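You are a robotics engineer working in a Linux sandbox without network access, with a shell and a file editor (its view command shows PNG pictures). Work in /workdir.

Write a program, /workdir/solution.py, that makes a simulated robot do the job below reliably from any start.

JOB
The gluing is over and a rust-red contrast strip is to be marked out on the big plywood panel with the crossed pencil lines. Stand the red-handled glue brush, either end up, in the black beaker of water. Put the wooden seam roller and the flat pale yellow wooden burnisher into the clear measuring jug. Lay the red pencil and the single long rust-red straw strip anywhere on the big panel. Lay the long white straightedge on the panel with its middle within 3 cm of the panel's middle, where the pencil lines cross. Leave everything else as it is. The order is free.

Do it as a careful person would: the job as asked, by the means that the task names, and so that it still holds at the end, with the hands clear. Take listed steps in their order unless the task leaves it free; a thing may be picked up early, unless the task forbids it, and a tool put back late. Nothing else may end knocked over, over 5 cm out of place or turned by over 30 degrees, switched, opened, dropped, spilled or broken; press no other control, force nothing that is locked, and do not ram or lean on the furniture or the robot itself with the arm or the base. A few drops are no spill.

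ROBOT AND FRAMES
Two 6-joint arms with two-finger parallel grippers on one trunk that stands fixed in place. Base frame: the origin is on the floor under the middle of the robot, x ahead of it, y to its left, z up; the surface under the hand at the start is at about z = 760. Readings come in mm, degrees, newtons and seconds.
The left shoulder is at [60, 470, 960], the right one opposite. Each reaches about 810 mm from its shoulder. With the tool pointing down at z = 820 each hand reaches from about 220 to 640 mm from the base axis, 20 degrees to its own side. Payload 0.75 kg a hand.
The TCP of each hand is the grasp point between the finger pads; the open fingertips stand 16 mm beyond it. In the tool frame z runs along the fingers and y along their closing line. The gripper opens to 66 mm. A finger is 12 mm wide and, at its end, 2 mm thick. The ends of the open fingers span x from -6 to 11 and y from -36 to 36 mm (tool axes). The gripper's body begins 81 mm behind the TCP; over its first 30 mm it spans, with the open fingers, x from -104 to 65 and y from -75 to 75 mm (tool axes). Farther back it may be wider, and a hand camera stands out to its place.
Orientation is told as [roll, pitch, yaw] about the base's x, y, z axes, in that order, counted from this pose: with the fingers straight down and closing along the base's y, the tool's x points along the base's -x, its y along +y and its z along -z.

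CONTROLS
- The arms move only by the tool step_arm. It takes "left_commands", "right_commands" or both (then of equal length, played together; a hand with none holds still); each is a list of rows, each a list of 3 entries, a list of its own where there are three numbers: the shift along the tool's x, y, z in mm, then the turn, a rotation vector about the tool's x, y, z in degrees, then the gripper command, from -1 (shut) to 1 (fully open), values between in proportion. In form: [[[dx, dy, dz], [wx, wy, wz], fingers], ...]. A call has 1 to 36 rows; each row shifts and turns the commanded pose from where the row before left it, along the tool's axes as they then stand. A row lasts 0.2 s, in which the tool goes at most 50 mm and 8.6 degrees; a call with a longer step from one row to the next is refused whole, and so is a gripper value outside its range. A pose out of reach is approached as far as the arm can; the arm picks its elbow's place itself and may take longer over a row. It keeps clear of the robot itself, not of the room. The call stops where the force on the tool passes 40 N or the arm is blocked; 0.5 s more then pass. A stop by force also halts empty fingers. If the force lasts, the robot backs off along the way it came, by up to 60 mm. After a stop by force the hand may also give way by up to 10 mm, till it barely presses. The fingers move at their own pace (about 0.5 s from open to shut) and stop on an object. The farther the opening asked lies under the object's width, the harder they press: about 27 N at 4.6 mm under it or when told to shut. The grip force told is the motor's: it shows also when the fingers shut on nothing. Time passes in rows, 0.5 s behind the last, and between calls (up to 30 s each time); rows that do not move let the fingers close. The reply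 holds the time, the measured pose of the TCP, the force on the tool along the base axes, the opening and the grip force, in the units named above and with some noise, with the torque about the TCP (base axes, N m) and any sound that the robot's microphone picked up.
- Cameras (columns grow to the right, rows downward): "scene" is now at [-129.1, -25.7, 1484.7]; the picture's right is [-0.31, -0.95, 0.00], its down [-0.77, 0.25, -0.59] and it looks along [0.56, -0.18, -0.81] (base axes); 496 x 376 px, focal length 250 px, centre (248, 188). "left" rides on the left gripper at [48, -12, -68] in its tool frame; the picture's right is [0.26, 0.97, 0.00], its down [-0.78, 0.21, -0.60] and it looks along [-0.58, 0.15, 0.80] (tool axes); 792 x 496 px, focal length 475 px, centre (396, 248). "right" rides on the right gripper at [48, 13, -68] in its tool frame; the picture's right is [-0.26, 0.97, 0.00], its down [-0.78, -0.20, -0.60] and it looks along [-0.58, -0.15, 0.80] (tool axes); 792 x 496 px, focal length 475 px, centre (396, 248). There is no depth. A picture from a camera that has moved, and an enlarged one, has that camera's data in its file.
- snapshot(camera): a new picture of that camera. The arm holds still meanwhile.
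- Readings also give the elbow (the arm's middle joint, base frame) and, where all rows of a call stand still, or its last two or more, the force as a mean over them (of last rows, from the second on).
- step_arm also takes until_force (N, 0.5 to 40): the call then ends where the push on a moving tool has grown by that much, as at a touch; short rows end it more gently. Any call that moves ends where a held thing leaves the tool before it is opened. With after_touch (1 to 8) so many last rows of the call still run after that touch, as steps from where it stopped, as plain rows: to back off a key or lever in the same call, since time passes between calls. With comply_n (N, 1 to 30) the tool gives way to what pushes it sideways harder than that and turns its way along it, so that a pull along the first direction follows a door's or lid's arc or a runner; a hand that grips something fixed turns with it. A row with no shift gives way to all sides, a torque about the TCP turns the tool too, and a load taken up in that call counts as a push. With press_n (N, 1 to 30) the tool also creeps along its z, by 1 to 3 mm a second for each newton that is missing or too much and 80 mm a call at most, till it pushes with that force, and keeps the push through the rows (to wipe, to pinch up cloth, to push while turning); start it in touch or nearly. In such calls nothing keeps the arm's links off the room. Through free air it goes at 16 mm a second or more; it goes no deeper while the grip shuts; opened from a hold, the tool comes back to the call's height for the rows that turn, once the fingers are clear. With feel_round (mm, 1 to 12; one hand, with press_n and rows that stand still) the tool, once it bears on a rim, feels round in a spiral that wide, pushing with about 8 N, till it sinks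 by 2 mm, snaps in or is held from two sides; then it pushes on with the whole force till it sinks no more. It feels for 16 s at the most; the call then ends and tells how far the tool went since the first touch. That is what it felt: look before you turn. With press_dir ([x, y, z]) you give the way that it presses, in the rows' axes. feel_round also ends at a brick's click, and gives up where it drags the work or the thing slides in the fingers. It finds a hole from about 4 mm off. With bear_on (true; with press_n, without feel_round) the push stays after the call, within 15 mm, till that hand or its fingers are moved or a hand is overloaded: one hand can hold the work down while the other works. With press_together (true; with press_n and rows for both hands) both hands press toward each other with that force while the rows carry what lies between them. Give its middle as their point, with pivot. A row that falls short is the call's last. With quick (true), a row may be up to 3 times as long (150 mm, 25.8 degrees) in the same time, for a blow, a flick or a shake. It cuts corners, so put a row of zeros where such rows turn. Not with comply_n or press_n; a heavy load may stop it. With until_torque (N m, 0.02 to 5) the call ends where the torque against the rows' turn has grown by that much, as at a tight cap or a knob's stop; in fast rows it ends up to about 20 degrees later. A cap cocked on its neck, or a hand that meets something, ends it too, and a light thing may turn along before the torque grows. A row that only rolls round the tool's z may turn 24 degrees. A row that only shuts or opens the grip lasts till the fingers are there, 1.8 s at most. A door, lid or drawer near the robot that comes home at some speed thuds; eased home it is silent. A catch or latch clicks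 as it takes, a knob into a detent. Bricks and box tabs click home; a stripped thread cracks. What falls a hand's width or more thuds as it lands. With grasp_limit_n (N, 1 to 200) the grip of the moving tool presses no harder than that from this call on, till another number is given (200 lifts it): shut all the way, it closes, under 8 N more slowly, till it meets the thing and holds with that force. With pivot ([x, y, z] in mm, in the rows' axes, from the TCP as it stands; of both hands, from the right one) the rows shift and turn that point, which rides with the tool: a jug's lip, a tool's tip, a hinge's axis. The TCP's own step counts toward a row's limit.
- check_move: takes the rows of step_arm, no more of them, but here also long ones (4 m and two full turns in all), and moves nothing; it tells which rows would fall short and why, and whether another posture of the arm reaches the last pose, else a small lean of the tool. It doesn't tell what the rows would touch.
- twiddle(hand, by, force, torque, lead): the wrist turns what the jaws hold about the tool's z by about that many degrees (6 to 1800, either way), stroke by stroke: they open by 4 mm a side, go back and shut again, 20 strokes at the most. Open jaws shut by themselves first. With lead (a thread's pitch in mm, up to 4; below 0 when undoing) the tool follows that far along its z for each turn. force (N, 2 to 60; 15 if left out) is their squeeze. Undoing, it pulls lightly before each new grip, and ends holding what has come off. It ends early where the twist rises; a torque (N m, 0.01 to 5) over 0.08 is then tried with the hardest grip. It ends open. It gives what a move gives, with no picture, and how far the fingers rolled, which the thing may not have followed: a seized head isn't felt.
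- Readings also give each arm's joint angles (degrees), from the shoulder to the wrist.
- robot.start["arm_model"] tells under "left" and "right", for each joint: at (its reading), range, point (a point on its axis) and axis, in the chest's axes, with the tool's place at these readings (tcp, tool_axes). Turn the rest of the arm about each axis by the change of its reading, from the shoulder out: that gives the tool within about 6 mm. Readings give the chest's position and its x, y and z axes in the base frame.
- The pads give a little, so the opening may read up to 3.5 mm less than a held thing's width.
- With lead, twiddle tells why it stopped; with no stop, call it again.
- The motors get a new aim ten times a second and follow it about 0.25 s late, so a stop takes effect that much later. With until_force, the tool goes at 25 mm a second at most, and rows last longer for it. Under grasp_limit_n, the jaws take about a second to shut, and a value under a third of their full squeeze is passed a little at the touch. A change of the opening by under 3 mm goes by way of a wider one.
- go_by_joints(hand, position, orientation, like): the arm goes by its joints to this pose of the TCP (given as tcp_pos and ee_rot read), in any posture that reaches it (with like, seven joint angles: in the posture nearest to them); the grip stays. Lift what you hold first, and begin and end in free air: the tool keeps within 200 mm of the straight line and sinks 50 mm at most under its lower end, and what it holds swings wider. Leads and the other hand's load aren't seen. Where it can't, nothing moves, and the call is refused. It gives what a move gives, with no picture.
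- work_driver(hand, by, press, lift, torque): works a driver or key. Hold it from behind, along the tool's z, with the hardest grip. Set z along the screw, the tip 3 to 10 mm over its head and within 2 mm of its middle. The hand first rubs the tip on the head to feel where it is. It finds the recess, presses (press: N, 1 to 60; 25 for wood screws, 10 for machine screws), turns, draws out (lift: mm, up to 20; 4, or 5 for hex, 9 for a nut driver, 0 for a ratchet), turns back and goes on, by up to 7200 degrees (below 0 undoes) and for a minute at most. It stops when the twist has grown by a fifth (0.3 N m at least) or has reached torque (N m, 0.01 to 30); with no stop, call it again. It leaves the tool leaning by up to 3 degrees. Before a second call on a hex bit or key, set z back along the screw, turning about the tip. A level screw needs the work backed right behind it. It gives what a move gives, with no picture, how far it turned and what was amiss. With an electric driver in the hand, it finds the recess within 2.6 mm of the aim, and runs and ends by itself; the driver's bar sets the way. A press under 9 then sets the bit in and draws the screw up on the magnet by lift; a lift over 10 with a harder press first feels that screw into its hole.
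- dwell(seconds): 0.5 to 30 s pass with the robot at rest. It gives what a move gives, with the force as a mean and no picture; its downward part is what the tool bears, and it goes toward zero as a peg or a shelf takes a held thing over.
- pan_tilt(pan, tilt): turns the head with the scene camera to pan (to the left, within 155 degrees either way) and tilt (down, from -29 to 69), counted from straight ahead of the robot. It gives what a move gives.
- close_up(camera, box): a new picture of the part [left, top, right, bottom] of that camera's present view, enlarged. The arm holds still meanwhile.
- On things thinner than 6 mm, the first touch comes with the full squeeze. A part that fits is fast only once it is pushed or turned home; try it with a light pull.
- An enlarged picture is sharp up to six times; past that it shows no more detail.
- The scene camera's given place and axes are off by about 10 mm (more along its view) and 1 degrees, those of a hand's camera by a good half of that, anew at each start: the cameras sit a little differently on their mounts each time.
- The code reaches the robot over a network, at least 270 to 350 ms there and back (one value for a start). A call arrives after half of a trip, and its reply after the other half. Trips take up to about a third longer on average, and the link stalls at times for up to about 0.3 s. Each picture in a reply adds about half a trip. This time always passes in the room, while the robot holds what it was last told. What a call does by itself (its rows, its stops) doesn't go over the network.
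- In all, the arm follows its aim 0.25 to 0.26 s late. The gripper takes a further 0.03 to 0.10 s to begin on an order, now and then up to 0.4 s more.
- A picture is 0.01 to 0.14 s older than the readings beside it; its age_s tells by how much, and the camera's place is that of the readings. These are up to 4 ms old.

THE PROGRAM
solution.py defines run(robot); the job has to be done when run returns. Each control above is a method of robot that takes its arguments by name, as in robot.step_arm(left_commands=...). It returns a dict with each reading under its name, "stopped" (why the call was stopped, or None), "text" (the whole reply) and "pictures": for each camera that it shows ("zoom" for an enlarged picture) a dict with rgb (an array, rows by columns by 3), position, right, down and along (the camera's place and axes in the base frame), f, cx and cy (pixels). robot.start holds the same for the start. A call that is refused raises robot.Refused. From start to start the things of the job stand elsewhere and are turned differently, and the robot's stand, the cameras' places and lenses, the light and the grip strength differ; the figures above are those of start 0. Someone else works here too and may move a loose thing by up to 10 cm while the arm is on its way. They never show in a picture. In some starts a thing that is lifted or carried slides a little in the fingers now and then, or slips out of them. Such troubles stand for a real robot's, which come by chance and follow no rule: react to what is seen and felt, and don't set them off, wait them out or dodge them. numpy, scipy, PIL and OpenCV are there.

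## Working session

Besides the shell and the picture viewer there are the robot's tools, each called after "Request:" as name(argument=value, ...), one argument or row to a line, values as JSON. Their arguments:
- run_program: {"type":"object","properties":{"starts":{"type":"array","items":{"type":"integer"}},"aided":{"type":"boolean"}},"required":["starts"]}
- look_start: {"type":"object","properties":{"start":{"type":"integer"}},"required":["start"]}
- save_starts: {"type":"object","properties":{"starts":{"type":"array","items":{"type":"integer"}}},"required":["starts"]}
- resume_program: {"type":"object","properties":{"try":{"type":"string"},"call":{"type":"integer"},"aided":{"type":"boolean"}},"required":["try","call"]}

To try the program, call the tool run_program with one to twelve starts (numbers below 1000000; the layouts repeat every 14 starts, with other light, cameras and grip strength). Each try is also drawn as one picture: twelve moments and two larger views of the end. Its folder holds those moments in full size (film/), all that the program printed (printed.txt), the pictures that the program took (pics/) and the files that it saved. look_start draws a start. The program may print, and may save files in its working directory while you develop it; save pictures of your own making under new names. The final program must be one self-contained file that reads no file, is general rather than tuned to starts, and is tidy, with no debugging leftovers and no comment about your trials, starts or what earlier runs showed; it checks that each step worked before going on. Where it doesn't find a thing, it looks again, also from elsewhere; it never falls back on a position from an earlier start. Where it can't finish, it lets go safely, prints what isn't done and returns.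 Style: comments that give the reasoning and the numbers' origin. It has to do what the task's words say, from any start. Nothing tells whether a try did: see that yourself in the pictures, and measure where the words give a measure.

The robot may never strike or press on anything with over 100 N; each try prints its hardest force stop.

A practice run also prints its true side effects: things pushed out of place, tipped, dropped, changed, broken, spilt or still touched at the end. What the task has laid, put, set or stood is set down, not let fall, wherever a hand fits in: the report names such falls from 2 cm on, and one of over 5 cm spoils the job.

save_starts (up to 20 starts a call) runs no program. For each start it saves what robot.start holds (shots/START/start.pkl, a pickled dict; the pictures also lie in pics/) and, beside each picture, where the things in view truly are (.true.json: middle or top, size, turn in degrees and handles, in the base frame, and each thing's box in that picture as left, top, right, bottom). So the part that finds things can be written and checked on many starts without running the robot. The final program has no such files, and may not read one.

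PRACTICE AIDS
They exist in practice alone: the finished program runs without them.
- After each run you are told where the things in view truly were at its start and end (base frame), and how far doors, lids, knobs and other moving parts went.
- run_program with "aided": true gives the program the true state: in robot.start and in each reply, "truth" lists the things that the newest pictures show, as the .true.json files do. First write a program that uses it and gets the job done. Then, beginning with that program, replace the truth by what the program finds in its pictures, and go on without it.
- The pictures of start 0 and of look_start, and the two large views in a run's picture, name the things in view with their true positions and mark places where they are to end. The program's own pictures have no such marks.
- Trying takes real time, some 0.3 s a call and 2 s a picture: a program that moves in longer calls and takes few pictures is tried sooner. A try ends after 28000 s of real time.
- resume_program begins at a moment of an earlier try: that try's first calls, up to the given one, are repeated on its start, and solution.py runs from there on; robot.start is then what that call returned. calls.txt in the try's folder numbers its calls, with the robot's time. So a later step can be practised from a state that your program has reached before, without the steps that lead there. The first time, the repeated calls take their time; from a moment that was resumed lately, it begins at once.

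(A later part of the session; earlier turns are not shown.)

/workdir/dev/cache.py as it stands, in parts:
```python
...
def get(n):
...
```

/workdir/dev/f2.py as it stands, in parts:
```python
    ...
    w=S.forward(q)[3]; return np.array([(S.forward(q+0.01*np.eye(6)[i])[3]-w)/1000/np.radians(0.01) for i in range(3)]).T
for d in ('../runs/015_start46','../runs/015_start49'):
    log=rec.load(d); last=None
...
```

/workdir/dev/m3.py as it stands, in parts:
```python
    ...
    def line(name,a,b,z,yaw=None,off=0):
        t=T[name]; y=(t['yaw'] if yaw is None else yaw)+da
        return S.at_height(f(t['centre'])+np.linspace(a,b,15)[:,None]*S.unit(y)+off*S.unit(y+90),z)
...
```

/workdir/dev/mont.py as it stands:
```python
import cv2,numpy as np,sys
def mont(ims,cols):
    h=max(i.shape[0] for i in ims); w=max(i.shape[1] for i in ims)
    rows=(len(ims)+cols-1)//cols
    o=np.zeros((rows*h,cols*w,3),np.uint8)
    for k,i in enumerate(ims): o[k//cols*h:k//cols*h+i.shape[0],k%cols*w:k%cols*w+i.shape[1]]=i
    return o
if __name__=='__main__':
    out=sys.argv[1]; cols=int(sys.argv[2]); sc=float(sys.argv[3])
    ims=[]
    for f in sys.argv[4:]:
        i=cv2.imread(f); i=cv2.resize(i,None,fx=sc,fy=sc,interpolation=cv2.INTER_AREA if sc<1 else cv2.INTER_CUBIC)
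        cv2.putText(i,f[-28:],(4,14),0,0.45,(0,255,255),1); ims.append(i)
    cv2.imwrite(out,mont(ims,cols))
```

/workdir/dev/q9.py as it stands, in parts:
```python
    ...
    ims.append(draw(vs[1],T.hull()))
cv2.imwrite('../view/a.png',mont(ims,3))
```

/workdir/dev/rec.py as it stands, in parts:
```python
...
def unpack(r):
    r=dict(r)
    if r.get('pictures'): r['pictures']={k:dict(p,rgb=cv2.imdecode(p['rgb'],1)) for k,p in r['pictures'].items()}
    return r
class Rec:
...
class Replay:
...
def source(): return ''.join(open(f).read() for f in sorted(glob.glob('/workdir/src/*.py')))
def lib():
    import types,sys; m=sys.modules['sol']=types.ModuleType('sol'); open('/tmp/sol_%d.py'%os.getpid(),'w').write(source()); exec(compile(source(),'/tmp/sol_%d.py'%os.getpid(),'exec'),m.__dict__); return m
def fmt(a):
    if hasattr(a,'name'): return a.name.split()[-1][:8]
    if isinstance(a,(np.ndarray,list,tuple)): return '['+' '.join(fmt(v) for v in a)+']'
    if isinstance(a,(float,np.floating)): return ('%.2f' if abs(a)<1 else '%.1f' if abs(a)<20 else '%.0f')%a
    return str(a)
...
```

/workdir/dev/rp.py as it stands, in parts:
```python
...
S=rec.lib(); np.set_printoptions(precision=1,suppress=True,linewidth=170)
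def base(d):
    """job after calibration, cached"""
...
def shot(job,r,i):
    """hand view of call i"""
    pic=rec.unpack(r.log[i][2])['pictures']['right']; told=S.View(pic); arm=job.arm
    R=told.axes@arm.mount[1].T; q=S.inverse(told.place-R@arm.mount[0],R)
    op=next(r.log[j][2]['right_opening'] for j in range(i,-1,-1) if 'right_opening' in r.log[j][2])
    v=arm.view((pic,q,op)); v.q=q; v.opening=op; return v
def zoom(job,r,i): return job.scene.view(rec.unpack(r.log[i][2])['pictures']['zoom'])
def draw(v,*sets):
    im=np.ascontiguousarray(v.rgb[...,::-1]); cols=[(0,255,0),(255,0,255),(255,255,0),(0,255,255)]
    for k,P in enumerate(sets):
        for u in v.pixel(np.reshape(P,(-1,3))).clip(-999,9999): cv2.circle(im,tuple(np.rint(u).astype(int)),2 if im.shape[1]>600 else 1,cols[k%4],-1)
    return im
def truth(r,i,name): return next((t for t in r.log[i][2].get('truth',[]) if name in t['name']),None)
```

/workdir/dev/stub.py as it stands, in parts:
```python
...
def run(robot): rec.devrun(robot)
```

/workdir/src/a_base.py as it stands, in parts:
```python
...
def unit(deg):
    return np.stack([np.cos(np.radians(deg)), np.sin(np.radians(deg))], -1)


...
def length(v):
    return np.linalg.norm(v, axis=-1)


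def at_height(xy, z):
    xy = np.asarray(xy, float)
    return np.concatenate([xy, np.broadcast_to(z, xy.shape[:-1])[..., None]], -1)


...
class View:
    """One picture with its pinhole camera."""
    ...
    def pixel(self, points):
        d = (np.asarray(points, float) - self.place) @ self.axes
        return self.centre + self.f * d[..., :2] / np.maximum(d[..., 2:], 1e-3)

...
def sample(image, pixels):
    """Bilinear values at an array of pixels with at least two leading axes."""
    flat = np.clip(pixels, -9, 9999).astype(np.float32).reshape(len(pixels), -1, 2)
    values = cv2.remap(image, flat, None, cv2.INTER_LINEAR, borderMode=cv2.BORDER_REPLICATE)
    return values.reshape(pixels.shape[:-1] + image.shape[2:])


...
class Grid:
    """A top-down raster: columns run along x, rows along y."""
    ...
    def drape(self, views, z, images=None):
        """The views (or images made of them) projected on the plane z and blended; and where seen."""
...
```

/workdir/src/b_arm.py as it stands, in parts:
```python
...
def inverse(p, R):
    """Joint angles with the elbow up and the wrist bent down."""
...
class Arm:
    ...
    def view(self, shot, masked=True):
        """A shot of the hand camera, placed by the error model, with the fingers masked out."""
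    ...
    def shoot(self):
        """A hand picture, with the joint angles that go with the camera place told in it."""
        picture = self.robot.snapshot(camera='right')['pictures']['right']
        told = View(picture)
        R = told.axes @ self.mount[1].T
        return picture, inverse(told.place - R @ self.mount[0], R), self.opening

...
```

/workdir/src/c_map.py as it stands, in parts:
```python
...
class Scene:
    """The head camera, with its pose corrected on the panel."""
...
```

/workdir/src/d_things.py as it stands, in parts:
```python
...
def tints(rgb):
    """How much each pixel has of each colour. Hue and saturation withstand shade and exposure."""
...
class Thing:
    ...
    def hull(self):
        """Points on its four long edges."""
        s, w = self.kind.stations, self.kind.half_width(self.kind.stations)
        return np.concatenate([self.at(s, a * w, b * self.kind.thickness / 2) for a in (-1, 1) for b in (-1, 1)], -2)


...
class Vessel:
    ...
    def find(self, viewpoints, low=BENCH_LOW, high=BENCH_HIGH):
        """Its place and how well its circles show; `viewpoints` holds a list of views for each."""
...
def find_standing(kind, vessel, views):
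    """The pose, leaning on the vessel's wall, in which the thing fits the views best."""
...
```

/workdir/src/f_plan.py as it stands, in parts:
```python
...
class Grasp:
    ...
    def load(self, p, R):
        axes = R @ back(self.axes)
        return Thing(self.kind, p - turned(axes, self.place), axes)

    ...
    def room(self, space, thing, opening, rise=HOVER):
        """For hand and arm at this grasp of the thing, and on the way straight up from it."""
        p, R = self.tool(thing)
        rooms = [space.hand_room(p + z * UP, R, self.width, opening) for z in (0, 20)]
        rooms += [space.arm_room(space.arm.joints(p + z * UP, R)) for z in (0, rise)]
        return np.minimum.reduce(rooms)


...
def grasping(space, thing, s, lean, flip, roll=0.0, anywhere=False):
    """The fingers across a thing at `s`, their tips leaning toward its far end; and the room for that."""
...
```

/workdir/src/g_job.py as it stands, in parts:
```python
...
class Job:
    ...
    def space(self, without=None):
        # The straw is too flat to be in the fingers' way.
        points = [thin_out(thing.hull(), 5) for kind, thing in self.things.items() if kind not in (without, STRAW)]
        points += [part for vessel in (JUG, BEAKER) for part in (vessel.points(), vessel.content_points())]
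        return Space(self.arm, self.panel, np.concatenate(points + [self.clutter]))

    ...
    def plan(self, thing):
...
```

```bash
cd /workdir/dev; cat > q11.py <<'E'
from rp import *
import time
S.note=lambda *a: print(*[rec.fmt(v) for v in a])
ims=[]
for d,a,b in (('015_start46',None,167),('015_start49',None,106),('015_start44',None,104)):
    job,r=base('../runs/'+d)
    a=next(i for i in range(b,0,-1) if r.log[i][0]=='snapshot')
    views=[zoom(job,r,i) for i in range(r.n+1,r.n+7)]
    S.JUG.xy=S.JUG.find([views])[0]
    vs=[shot(job,r,a),zoom(job,r,b)]; T=S.find_standing(S.ROLLER,S.JUG,vs); print(T.score,T.middle,T.axes[:,0])
    for t in r.log[b][2]['truth']:
        if 'roller' in t['name']: print({k:v for k,v in t.items() if k!='box'})
    for v in vs:
        im=draw(v,T.hull()); c=v.pixel(S.at_height(S.JUG.xy,850)).astype(int); h=int(v.f*110/S.length(v.place-S.at_height(S.JUG.xy,850)))
        M=np.float32([[200/h,0,200-c[0]*200/h],[0,200/h,200-c[1]*200/h]]); ims.append(cv2.warpAffine(im,M,(400,400)))
cv2.imwrite('../view/a.png',mont(ims[0::2]+ims[1::2],3))
E
python3 q11.py
```

```text
0.28433453351697546 [389.9  91.3 840.4] [-0.4 -0.3 -0.9]
{'name': 'wooden seam roller', 'centre': [371.0, 101.0, 832.0], 'size': [38.0, 137.0, 26.0], 'yaw': 133.0, 'tilt': 54, 'foot_top_z': [769.0, 896.0]}
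{'name': 'seam roller wheel', 'centre': [347.0, 70.0, 779.0], 'moves': 'turns', 'axis': [-0.69, 0.73, 0.0], 'pivot': [347.0, 70.0, 779.0], 'now': -227.9, 'shut_open': [0.0, 360.0]}
0.5165264551562464 [376.1  93.6 837.7] [-0.5 -0.3 -0.8]
{'name': 'wooden seam roller', 'centre': [375.0, 99.0, 833.0], 'size': [38.0, 137.0, 26.0], 'yaw': 124.0, 'tilt': 55, 'foot_top_z': [769.0, 896.0]}
0.38290058749162975 [430.   44.3 841.7] [-0.5 -0.2 -0.8]
{'name': 'wooden seam roller', 'centre': [427.0, 49.0, 832.0], 'size': [38.0, 137.0, 26.0], 'yaw': 113.0, 'tilt': 53, 'foot_top_z': [769.0, 895.0]}
```

View /workdir/view/a.png

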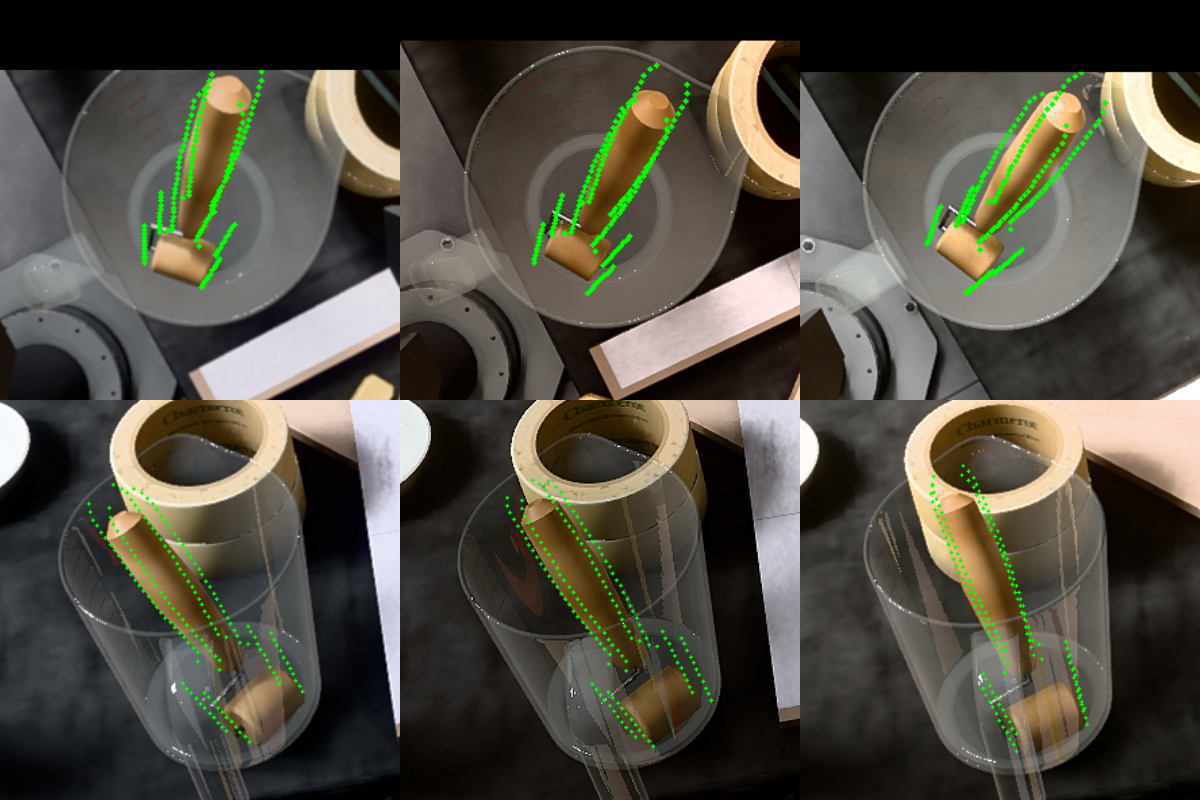

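```bash
cd /workdir/dev; cat > g1.py <<'E'
"""replay: in-hand estimates against the truth"""
from rp import *
d=sys.argv[1]; upto=int(sys.argv[2])
r=rec.Replay(d); fg=S.find_grasp; off={}
NAME={'seam roller':'wooden seam roller','burnisher':'burnisher','glue brush':'glue brush'}
pk=S.Job.pick
def pick(self,plan):
    if 'o' not in off:
        T={t['name']:t for t in r.start['truth']}; off['o']=np.r_[S.JUG.xy-T['measuring jug']['centre'][:2],0]; off['b']=np.r_[S.BEAKER.xy-T['black mixing beaker']['centre'][:2],0]; print(off)
    return pk(self,plan)
S.Job.pick=pick
def find_grasp(g,p,R,views):
    n=fg(g,p,R,views); t=truth(r,r.n,NAME[g.kind.name]) or truth(r,r.n-1,NAME[g.kind.name])
    if t:
        c=np.array(t['centre'])+(off['b'] if g.kind is S.BRUSH else off['o']); out=[]
        w=truth(r,r.n,'roller wheel') or truth(r,r.n-1,'roller wheel')
        for G in (g,n):
            L=G.load(p,R); e=(c-L.middle)@L.axes; tilt=np.degrees(np.arcsin(abs(L.axes[2,0])))
            out+=[e,'tilt %.0f'%tilt]
            if g.kind is S.ROLLER and w: out.append((np.array(w['centre'])+off['o']-L.middle)@L.axes-[60,0,0])
        print(r.n,g.kind.name[-6:],'true tilt',t.get('tilt'),*out)
    if r.n>upto: raise rec.End
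    return n
S.find_grasp=find_grasp
try: S.run(r)
except rec.End as e: print(e)
E
(python3 g1.py ../runs/015_start49 192 > /tmp/o1 &  python3 g1.py ../runs/015_start46 190 >/tmp/o2; wait); cat /tmp/o1 /tmp/o2
```

```text
{'o': array([16.7,  1.7,  0. ]), 'b': array([-0.3,  0.9,  0. ])}
50 roller true tilt 2 [-21.2  -6.4   1. ] tilt 0 [-15.2   0.2   2. ] [-19.4  -7.3   1. ] tilt 1 [-13.4  -0.6   3. ]
54 roller true tilt 1 [-12.7 -21.5  -0.4] tilt 0 [ -6.4 -14.9   1.8] [-10.8 -20.6  -0.3] tilt 2 [ -4.6 -14.    3.7]
77 roller true tilt 1 [-11.1 -20.4  -0.3] tilt 0 [ -4.4 -12.4   1.1] [ -9.8 -20.4   1.2] tilt 1 [ -3.1 -12.4   3.9]
83 roller true tilt 79 [ 0.9 11.1  3.7] tilt 80 [ 7.3 18.2  5.2] [-7.3  9.8  3.1] tilt 76 [-0.8 16.9  0.6]
86 roller true tilt 79 [-7.6  9.8  2.9] tilt 76 [-1.2 16.8  0.4] [-7.1  9.5  3. ] tilt 76 [-0.7 16.6  0.1]
93 roller true tilt 82 [-11.1   2.6 -14. ] tilt 79 [ -4.6  10.8 -17.1] [ -8.7   2.6 -13.2] tilt 78 [ -2.3  10.8 -16.7]
124 nisher true tilt 6 [ -8.8 -13.5  -0.7] tilt 4 [ -9.4 -13.1  -0. ] tilt 4
130 nisher true tilt 89 [  2.3  16.4 -10.1] tilt 80 [-0.6 15.4 -1.4] tilt 85
133 nisher true tilt 89 [-0.6 15.7 -1.5] tilt 85 [-3.2 15.  -1.6] tilt 85
139 nisher true tilt 84 [ 2.6 14.2  6.9] tilt 80 [-4.  13.9  6.6] tilt 81
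142 nisher true tilt 84 [-3.9 13.9  6.7] tilt 81 [-4.4 13.6  6.3] tilt 81
148 nisher true tilt 82 [-7.6 15.5 -0.7] tilt 80 [-3.1 15.2  0.2] tilt 80
178  brush true tilt 0 [1.5 0.4 1.2] tilt 0 [-0.7  0.1 -0.5] tilt 1
184  brush true tilt 75 [5.9 1.6 2.5] tilt 72 [-0.8  0.6  0.4] tilt 72
187  brush true tilt 75 [-0.6 -0.1  0.4] tilt 72 [-0.2 -0.1  0.2] tilt 72
193  brush true tilt 77 [-0.8  0.3 -0.4] tilt 77 [-1.2  0.6  0.5] tilt 77

{'o': array([31.5, -5.6,  0. ]), 'b': array([12.2, -5.5,  0. ])}
51 roller true tilt 1 [-21.3  -7.1   0.5] tilt 0 [-15.3  -0.5   2.6] [-23.9  -7.8   1.8] tilt 1 [-17.9  -1.3   3. ]
55 roller true tilt 1 [ -9.6 -22.2   0.2] tilt 0 [ -2.7 -16.1   1.3] [ -6.9 -23.1   0.3] tilt 0 [ -0.1 -17.    1.4]
78 roller true tilt 1 [ -9.6 -24.1   1.4] tilt 0 [ -2.7 -18.4   3.6] [ -8.6 -24.3   0.2] tilt 1 [ -1.7 -18.6   0.7]
84 roller true tilt 80 [-3.2  6.7 -2.1] tilt 80 [ 3.3 11.9 -0.5] [-7.4  8.4 -4.6] tilt 77 [-0.9 13.7 -7. ]
87 roller true tilt 80 [-7.9  8.9 -4.7] tilt 77 [-1.4 13.2 -6.9] [-7.   9.2 -4.8] tilt 76 [-0.5 13.5 -7.5]
93 roller true tilt 81 [-7.   8.3  2.5] tilt 78 [-1.2 13.2  0.1] [-9.4  8.2  3.5] tilt 78 [-3.5 13.1  1.3]
100 roller true tilt 81 [-7.7  7.9  2.7] tilt 78 [-0.9 13.1  0.1] [-9.7  8.   3.7] tilt 78 [-2.9 13.2  1.4]
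107 roller true tilt 3 [-12.1 -21.8  -2.8] tilt 0 [ -6.5 -16.3  -6.3] [ -8.  -23.9   0.5] tilt 3 [ -2.3 -18.4  -0.4]
130 roller true tilt 1 [ -8.9 -23.7  -1.5] tilt 0 [ -3.1 -16.   -0. ] [ -6.8 -24.8   0.3] tilt 0 [ -1.1 -17.1   1.8]
136 roller true tilt 79 [-3.5  7.3  3.6] tilt 80 [ 3.2 13.7  5.8] [-6.3  7.9  4.5] tilt 77 [ 0.4 14.2  4.2]
143 roller true tilt 78 [-4.2  7.7  3.7] tilt 79 [ 2.  13.2  4.9] [-11.8   8.5   3.8] tilt 76 [-5.6 14.   1.3]
146 roller true tilt 78 [-11.4   7.9   3.4] tilt 76 [-5.1 14.4  1.2] [-11.9   8.    3.6] tilt 76 [-5.7 14.5  1.2]
154 roller true tilt 81 [-13.4   5.8 -11.6] tilt 79 [ -7.6  11.8 -14.2] [-10.6   6.2 -10.4] tilt 80 [ -4.8  12.2 -12.4]
185  brush true tilt 0 [-1.5 -0.7  1.6] tilt 0 [-2.   0.2  0.5] tilt 0
191  brush true tilt 76 [-1.6  0.7  0.8] tilt 75 [-2.6 -0.3 -0.2] tilt 74
```

```bash
cd /workdir/dev; sed -i "s/; print(off)/; off['o']=off['b']/" g1.py; (python3 g1.py ../runs/015_start49 147 > /tmp/o1 &  python3 g1.py ../runs/015_start46 150 >/tmp/o2; wait); cat /tmp/o1 /tmp/o2
```

```text
50 roller true tilt 2 [-4.2 -5.7  1. ] tilt 0 [1.8 0.9 2. ] [-2.4 -6.5  1.2] tilt 1 [3.6 0.1 3.3]
54 roller true tilt 1 [-4.9 -6.4 -0.5] tilt 0 [1.4 0.2 1.7] [-3.  -5.5 -0.1] tilt 2 [3.2 1.1 3.9]
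77 roller true tilt 1 [-3.4 -5.2 -0.1] tilt 0 [3.3 2.8 1.3] [-2.1 -5.2  1.5] tilt 1 [4.6 2.8 4.2]
83 roller true tilt 79 [ 0.  -5.6  0.6] tilt 80 [6.5 1.5 2.1] [-8.3 -6.9  0.1] tilt 76 [-1.9  0.2 -2.4]
86 roller true tilt 79 [-8.6 -6.9 -0.2] tilt 76 [-2.2  0.1 -2.7] [-8.1 -7.2 -0. ] tilt 76 [-1.7 -0.1 -2.9]
93 roller true tilt 82 [-8.1 -6.7 -0.1] tilt 79 [-1.6  1.5 -3.1] [-5.6 -6.8  0.7] tilt 78 [ 0.8  1.4 -2.8]
124 nisher true tilt 6 [ 0.2  0.9 -0.1] tilt 4 [-0.4  1.4  0.6] tilt 4
130 nisher true tilt 89 [ 4.2 -0.2 -7. ] tilt 80 [ 0.9 -1.2  1.9] tilt 85
133 nisher true tilt 89 [ 0.9 -0.9  1.8] tilt 85 [-1.7 -1.6  1.7] tilt 85
139 nisher true tilt 84 [-0.  -1.7  1.3] tilt 80 [-6.5 -2.   0.9] tilt 81
142 nisher true tilt 84 [-6.3 -2.   1. ] tilt 81 [-6.9 -2.3  0.6] tilt 81
148 nisher true tilt 82 [-5.8 -1.4  0.9] tilt 80 [-1.2 -1.6  1.8] tilt 80

51 roller true tilt 1 [-2.  -7.1  0.6] tilt 0 [ 3.9 -0.5  2.6] [-4.7 -7.8  1.6] tilt 1 [ 1.3 -1.2  2.8]
55 roller true tilt 1 [-3.1 -4.1  0.4] tilt 0 [3.8 2.  1.5] [-0.4 -5.   0.5] tilt 0 [6.4 1.1 1.6]
78 roller true tilt 1 [-2.9 -6.   1.3] tilt 0 [ 3.9 -0.3  3.5] [-2.  -6.2 -0. ] tilt 1 [ 4.9 -0.6  0.5]
84 roller true tilt 80 [ -3.6 -12.1   2.3] tilt 80 [ 3.  -6.8  3.9] [ -7.5 -10.3  -0.2] tilt 77 [-1.  -5.1 -2.6]
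87 roller true tilt 80 [-8.  -9.9 -0.3] tilt 77 [-1.5 -5.5 -2.5] [-7.  -9.5 -0.4] tilt 76 [-0.6 -5.2 -3.1]
93 roller true tilt 81 [ -7.6 -10.4  -2.2] tilt 78 [-1.8 -5.5 -4.6] [ -9.9 -10.4  -1.2] tilt 78 [-4.1 -5.5 -3.5]
100 roller true tilt 81 [ -8.2 -10.7  -2.1] tilt 78 [-1.4 -5.5 -4.7] [-10.2 -10.6  -1.1] tilt 78 [-3.4 -5.4 -3.4]
107 roller true tilt 3 [-5.6 -3.7 -2.8] tilt 0 [ 0.   1.8 -6.3] [-1.5 -5.8  0.7] tilt 3 [ 4.2 -0.3 -0.1]
130 roller true tilt 1 [-2.7 -5.4 -1.4] tilt 0 [ 3.1  2.2 -0. ] [-0.6 -6.5  0.3] tilt 0 [5.1 1.1 1.8]
136 roller true tilt 79 [ -5.  -10.9  -2.4] tilt 80 [ 1.6 -4.5 -0.1] [ -8.1 -10.4  -1.4] tilt 77 [-1.4 -4.  -1.7]
143 roller true tilt 78 [ -4.7 -10.9  -1.3] tilt 79 [ 1.6 -5.4 -0.1] [-12.5 -10.1  -1.1] tilt 76 [-6.3 -4.6 -3.6]
146 roller true tilt 78 [-12.1 -10.7  -1.4] tilt 76 [-5.8 -4.2 -3.7] [-12.6 -10.6  -1.3] tilt 76 [-6.4 -4.1 -3.7]
154 roller true tilt 81 [-11.1  -7.7   1.9] tilt 79 [-5.3 -1.6 -0.7] [-8.4 -7.3  3.2] tilt 80 [-2.5 -1.3  1.2]
```

```bash
cd /workdir/dev; cat > q12.py <<'E'
from rp import *
ims=[]
job,r=base('../runs/015_start49'); o=np.array([-0.3,0.9,0])
for i,j in ((43,43),(70,70),(16,None),(18,None),(20,None),(28,None)):
    if r.log[i][0]!='snapshot': i+=1
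    v=shot(job,r,i); t=truth(r,j or 38,'wooden seam roller') or truth(r,0,'wooden seam roller'); w=truth(r,j or 38,'roller wheel') or truth(r,0,'roller wheel')
    if not j: t,w=truth(r,0,'wooden seam roller'),truth(r,0,'roller wheel')
    a=S.unit(t['yaw']+90.); W=np.array(w['centre'])+o
    if a@(W[:2]-t['centre'][:2])<0: a=-a
    s,c=np.meshgrid(np.arange(-150,30,.25),np.arange(-40,40,.25))
    P=S.at_height(W[:2]+s[...,None]*a+c[...,None]*[-a[1],a[0]],783.); im=np.ascontiguousarray(S.sample(v.rgb,v.pixel(P))[...,::-1])
    for x in range(0,720,40): cv2.line(im,(x,0),(x,8),(0,255,0)); cv2.line(im,(x,157),(x,163),(0,255,0))
    for y in range(0,320,40): cv2.line(im,(0,y),(8,y),(0,255,0))
    cv2.line(im,(600,0),(600,320),(255,0,0)); ims.append(im); print(i,v.place-W)
cv2.imwrite('../view/a.png',mont(ims,2))
E
python3 q12.py
```

```text
43 [  7.2  13.  107.7]
70 [  94.9 -184.3   88.8]
16 [-79.1  -4.  280.2]
18 [-125.9   14.9  316.8]
20 [-179.4   74.4  322.1]
28 [-118.5 -457.8  308.6]
```

View /workdir/view/a.png

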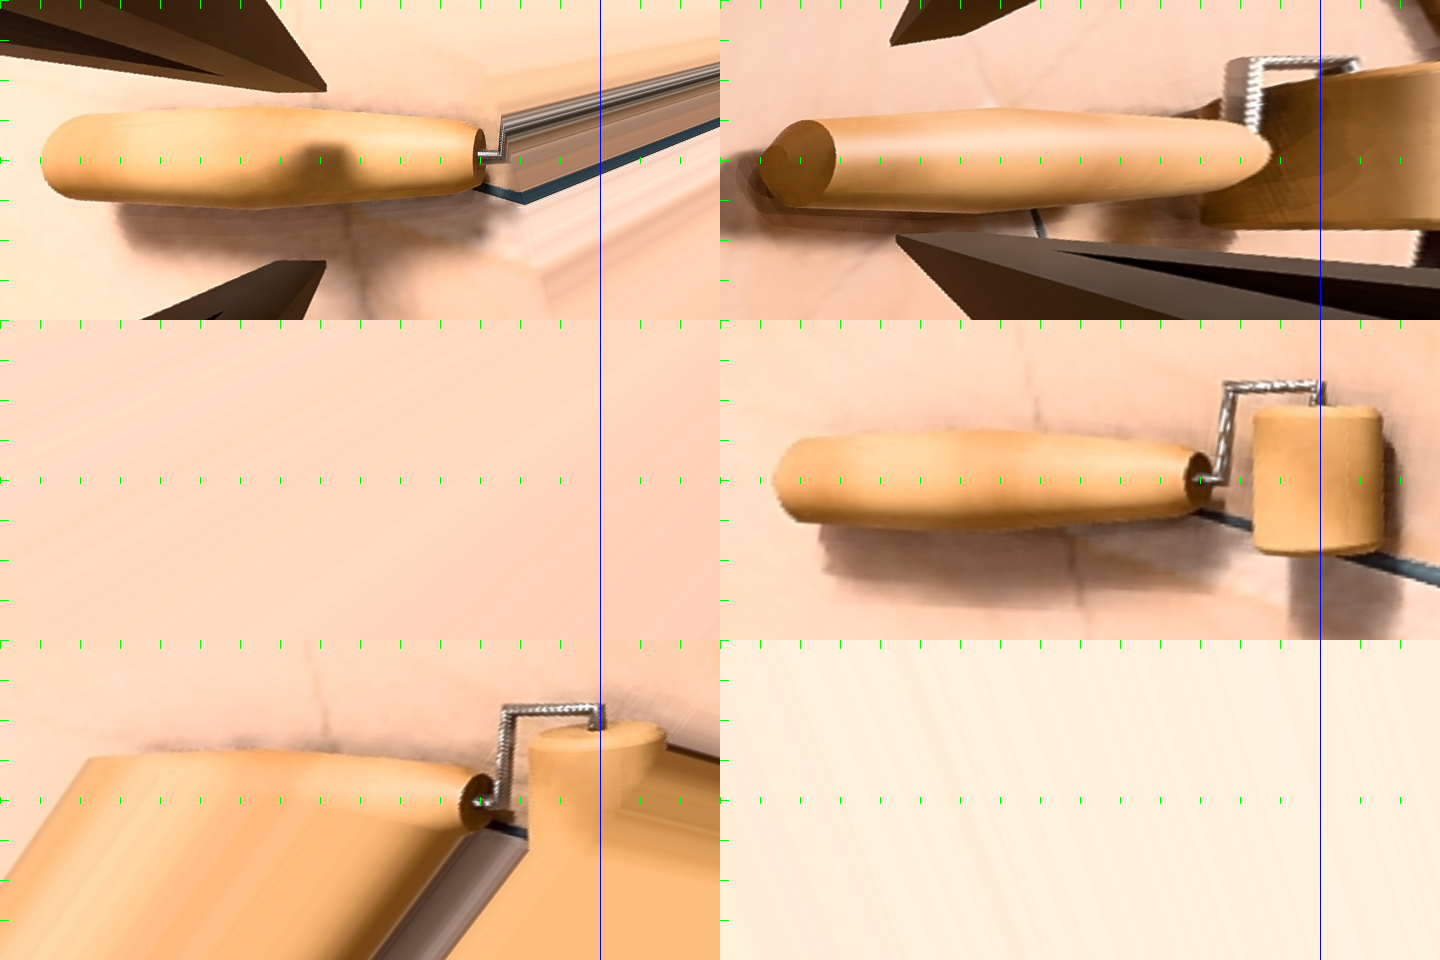

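```bash
cd /workdir/dev; cat cache.py | head -30; cat >> rec.py <<'E'
def snap(S,job):
    arm={k:v for k,v in job.arm.__dict__.items() if k!='robot'}
    rest={k:v for k,v in job.__dict__.items() if k not in('arm','scene','hand_views')}
    return dict(arm=arm,job=rest,scene=(job.scene.rise,job.scene.tilt),vessels=[(V.xy,V.spout,V.contents) for V in (S.JUG,S.BEAKER)])
def pickler(S,f):
    class P(pickle.Pickler):
        def persistent_id(s,o): return ('k',o.name) if isinstance(o,S.Kind) else ('v',o.name) if isinstance(o,S.Vessel) else None
    return P(f)
def unpickler(S,f):
    class U(pickle.Unpickler):
        def persistent_load(s,i): return next(o for o in S.KINDS+[S.JUG,S.BEAKER] if o.name==i[1])
    return U(f)
def hook(S,r,where='.'):
    f=open(where+'/notes.txt','w'); g=open(where+'/state.pkl','wb'); box={}
    def note(*a):
        f.write('%d '%r.n+' '.join(fmt(v) for v in a)+'\n'); f.flush()
        fr=sys._getframe(1)
        while fr and not isinstance(fr.f_locals.get('self',fr.f_locals.get('job')),S.Job): fr=fr.f_back
        if fr and a[0] in('things','plan','replan','held','standing','SETBACK','seen','grip'):
            job=fr.f_locals.get('self',fr.f_locals.get('job'))
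            if hasattr(job,'things'): pickler(S,g).dump((r.n,a[0],snap(S,job))); g.flush()
    S.note=note
import sys
def devrun(robot):
    S=lib(); r=Rec(robot); open('src.py','w').write(source()); hook(S,r); S.run(r)
def states(S,d):
    f=open(d+'/state.pkl','rb'); out=[]
    while True:
        try: out.append(unpickler(S,f).load())
        except EOFError: return out
def restore(S,d,n,robot=None,tag=None,log=None):
    """the job as it was at the last note with call number <= n"""
    log=log or load(d); st=[s for s in states(S,d) if s[0]<=n and (tag is None or s[1]==tag)][-1][2]
    job=S.Job.__new__(S.Job); job.__dict__.update(st['job']); job.arm=S.Arm.__new__(S.Arm); job.arm.__dict__.update(st['arm'],robot=robot)
    job.scene=S.Scene.__new__(S.Scene); job.scene.robot=robot; job.scene.rise,job.scene.tilt=st['scene']
    job.scene.whole=next(unpack(r)['pictures']['scene'] for nm,k,r in log if nm=='snapshot' and k['camera']=='scene')
    for V,s in zip((S.JUG,S.BEAKER),st['vessels']): V.xy,V.spout,V.contents=s
    job.hand_views=[]; arm=job.arm
    for nm,k,r in log[:36]:
        if nm=='snapshot' and k['camera']=='right':
            pic=unpack(r)['pictures']['right']; told=S.View(pic); R=told.axes@arm.mount[1].T
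            job.hand_views.append(arm.view((pic,S.inverse(told.place-R@arm.mount[0],R),66.)))
    return job
E
cat > redo.py <<'E'
"""replays a run with the present source to write its state.pkl"""
import rec,sys,os
d=sys.argv[1]; S=rec.lib(); r=rec.Replay(d); os.rename(d+'/notes.txt',d+'/notes0.txt'); rec.hook(S,r,d)
try: S.run(r)
except rec.End as e: print(d,e)
E
(timeout 560 python3 redo.py ../runs/015_start49 & (timeout 270 python3 redo.py ../runs/015_start46; timeout 280 python3 redo.py ../runs/015_start44); wait); for n in 44 46 49; do tail -1 ../runs/015_start$n/notes.txt; done
```

```text
import sys,pickle,glob,os; sys.path.insert(0,'/workdir/dev')
import rec,numpy as np,cv2,json
S=rec.lib()
def build(d):
    robot=rec.Replay(d)
    arm=S.Arm(robot); S.withdraw_left_hand(robot); arm.swing(*S.PARKED)
    sc=S.Scene(robot); v=sc.survey(); panel=sc.level(v); v=[sc.view(k.picture) for k in v]
    cal=S.Calibration(arm,v); cal.run()
    n=int(d.split('start')[-1])
    enc=lambda p:dict(p,rgb=cv2.imencode('.png',p['rgb'])[1])
    pickle.dump(dict(dir=d,rise=sc.rise,tilt=sc.tilt,whole=enc(sc.whole),zooms=[enc(k.picture) for k in v],panel=(panel.middle,panel.angle),errors=arm.errors,shots=[(enc(s[0]),)+s[1:] for s in cal.shots]),open(f'/workdir/dev/c{n}.pkl','wb'))
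class C: pass
def get(n):
    D=pickle.load(open(f'/workdir/dev/c{n}.pkl','rb')); dec=lambda p:dict(p,rgb=cv2.imdecode(p['rgb'],1))
    c=C(); robot=C(); robot.start=rec.unpack(pickle.load(open(D['dir']+'/rec.pkl','rb'))[2]); c.robot=robot
    c.arm=S.Arm(robot); c.arm.errors=D['errors']
    c.scene=S.Scene.__new__(S.Scene); c.scene.rise=D['rise']; c.scene.tilt=D['tilt']; c.scene.whole=dec(D['whole'])
    c.views=[c.scene.view(dec(p)) for p in D['zooms']]; c.panel=S.Panel(*D['panel'])
    c.shots=[(dec(s[0]),)+s[1:] for s in D['shots']]; c.hand=[c.arm.view(s) for s in c.shots]
    T={}
    for cam in ['scene','left','right']:
        for t in json.load(open(f'/workdir/shots/{n%14}/pics/000_{cam}.true.json'))['things']: T[t['name']]=t
    c.truth=T
    return c
def have(): return sorted(int(os.path.basename(f)[1:-4]) for f in glob.glob('/workdir/dev/c[0-9]*.pkl'))
if __name__=='__main__':
    for d in sys.argv[1:]: build(os.path.abspath(d))
not done: ['burnisher', 'straightedge']
330 SETBACK the glue brush is no longer where it was
259 plan straight -0.70 [0.00 -21 -0.78 -0.60 0.00 -0.00 0.00]
510 look for straw False
```

```bash
cd /workdir/dev; ls -la ../runs/015_start4?/state.pkl; cat > s1.py <<'E'
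from rp import *
S.note=lambda *a: print(*[rec.fmt(v) for v in a])
job=rec.restore(S,'../runs/015_start49',212)
t=job.things[S.STRAIGHTEDGE]; sp=job.space(S.STRAIGHTEDGE); pl=job.plan(t); print(pl.room,pl.x)
P=sp.points; g=pl.goal
loc=(P-g.middle)@g.axes; near=(np.abs(loc[:,0])<215)&(np.abs(loc[:,1])<26)&(loc[:,2]<10); print(P[near])
print('pick',S.grasping(sp,t,*pl.x[:4])[1],'place',pl.grasp.room(sp,g,48))
E
python3 s1.py
```

```text
-rw-r--r-- 1 agent agent  4800601 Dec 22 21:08 ../runs/015_start44/state.pkl
-rw-r--r-- 1 agent agent  3918831 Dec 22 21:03 ../runs/015_start46/state.pkl
-rw-r--r-- 1 agent agent 10312724 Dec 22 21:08 ../runs/015_start49/state.pkl
-0.7 [  0.1 -19.8  -1.   -6.8   0.    0.   -0. ]
[[ 442. -174.  770.]
 [ 448. -174.  770.]
 [ 457. -174.  770.]
 [ 457. -171.  782.]
 [ 463. -174.  770.]
 [ 466. -168.  770.]
 [ 466. -168.  782.]
 [ 469. -171.  770.]
 [ 469. -168.  770.]
 [ 469. -168.  782.]
 [ 478. -168.  770.]
 [ 484. -168.  770.]
 [ 490. -165.  770.]
 [ 499. -162.  770.]
 [ 505. -159.  770.]
 [ 511. -159.  770.]
 [ 520. -156.  770.]]
pick 0.7378673553466797 place 22.024333953857422
```

```bash
cd /workdir/dev; grep -n "touch\|grip" ../runs/015_start49/notes0.txt | tail -12; grep  "touch\|grip" ../runs/015_start46/notes0.txt | tail -5; tail -12 ../runs/015_start49/notes0.txt | cut -c1-100; python3 - <<'E'
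import rec,numpy as np
log=rec.load('../runs/015_start49')
for i in list(range(349,356)):
    n,k,r=log[i]
    if 'right_tcp_pos' in r: print(i,n,len(k.get('right_commands',[])),r['time'],r['right_tcp_pos'],'F',r['right_ft_force'],r['right_opening'],r['right_finger_force'])
E
```

```text
278:442 touch 2.4 0.64
279:443 touch 1.9 2.7
280:444 touch 2.0 6.8
281:445 grip 14.3 9.0
293:464 touch 3.1 -0.78
294:465 touch 2.8 -1.5
295:466 touch 2.0 3.6
296:467 grip 18.5 9.0
308:486 touch 4.6 -0.06
309:487 touch 2.5 -0.31
310:488 touch 2.3 4.3
311:489 grip 1.6 9.0
240 touch 3.2 -0.38
241 touch 1.8 -0.82
242 touch 0.62 -0.34
243 touch 0.52 3.4
244 grip 1.3 9.0
492 hover [1.8 -1.1 1.2]
493 miss 20 [-0.58 -0.85 0.64]
494 miss 8 [-0.80 0.16 -0.61]
495 miss 0 [-0.17 1.8 2.9]
504 things [[pencil 0.84] [straight 0.78]]
504 vessel jug [372 92] 0.39
504 vessel beaker [350 -319] 0.35
507 look for straw False
510 look for straw False
513 look for straw True
513 plan straight -0.70 [-0.15 -21 -0.06 -5.9 -0.09 0.78 0.05]
513 plan straw 2.4 [0.02 11.0 -0.24 0.00 61 -39 15.1]
349 step_arm 3 896.5 [454.8, -481.3, 780.6] F [3.2, -0.4, 5.4] 20.6 0.0
350 step_arm 3 897.9 [453.7, -481.3, 778.2] F [-11.5, 1.8, 3.3] 20.6 0.0
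351 step_arm 3 899.4 [454.2, -481.4, 776.8] F [-13.4, 2.4, 4.9] 20.6 0.1
352 step_arm 3 900.8 [454.4, -481.5, 776.8] F [-2.7, 1.4, 9.7] 20.4 0.0
353 step_arm 2 906.8 [454.2, -484.2, 776.9] F [1.2, -2.3, 11.7] 13.2 3.2
354 step_arm 2 908.9 [454.2, -484.2, 777.2] F [-5.3, 0.4, -0.7] 20.7 0.1
355 step_arm 6 911.0 [456.1, -483.4, 817.1] F [0.0, 0.5, -8.8] 20.7 0.1
```

```bash
cd /workdir/dev; cat > q13.py <<'E'
from rp import *
ims=[]
for d,n,zs,hs in (('015_start49',504,range(499,505),(510,513)),('015_start46',259,range(254,260),())):
    d='../runs/'+d; r=rec.Replay(d); job=rec.restore(S,d,n,log=r.log)
    g=S.Grid((370,-290),(790,-90),0.6)
    for vs in [[zoom(job,r,i) for i in zs]]+[[shot(job,r,i)] for i in hs]:
        rgb=g.drape(vs,771)[0]; t=S.tints(rgb)
        ims+=[rgb[...,::-1].astype(np.uint8),(np.dstack([t['beech'],t['rust'],t['red']])*255).astype(np.uint8)]
cv2.imwrite('../view/a.png',mont(ims,2))
E
python3 q13.py
```

```text
(no output)
```

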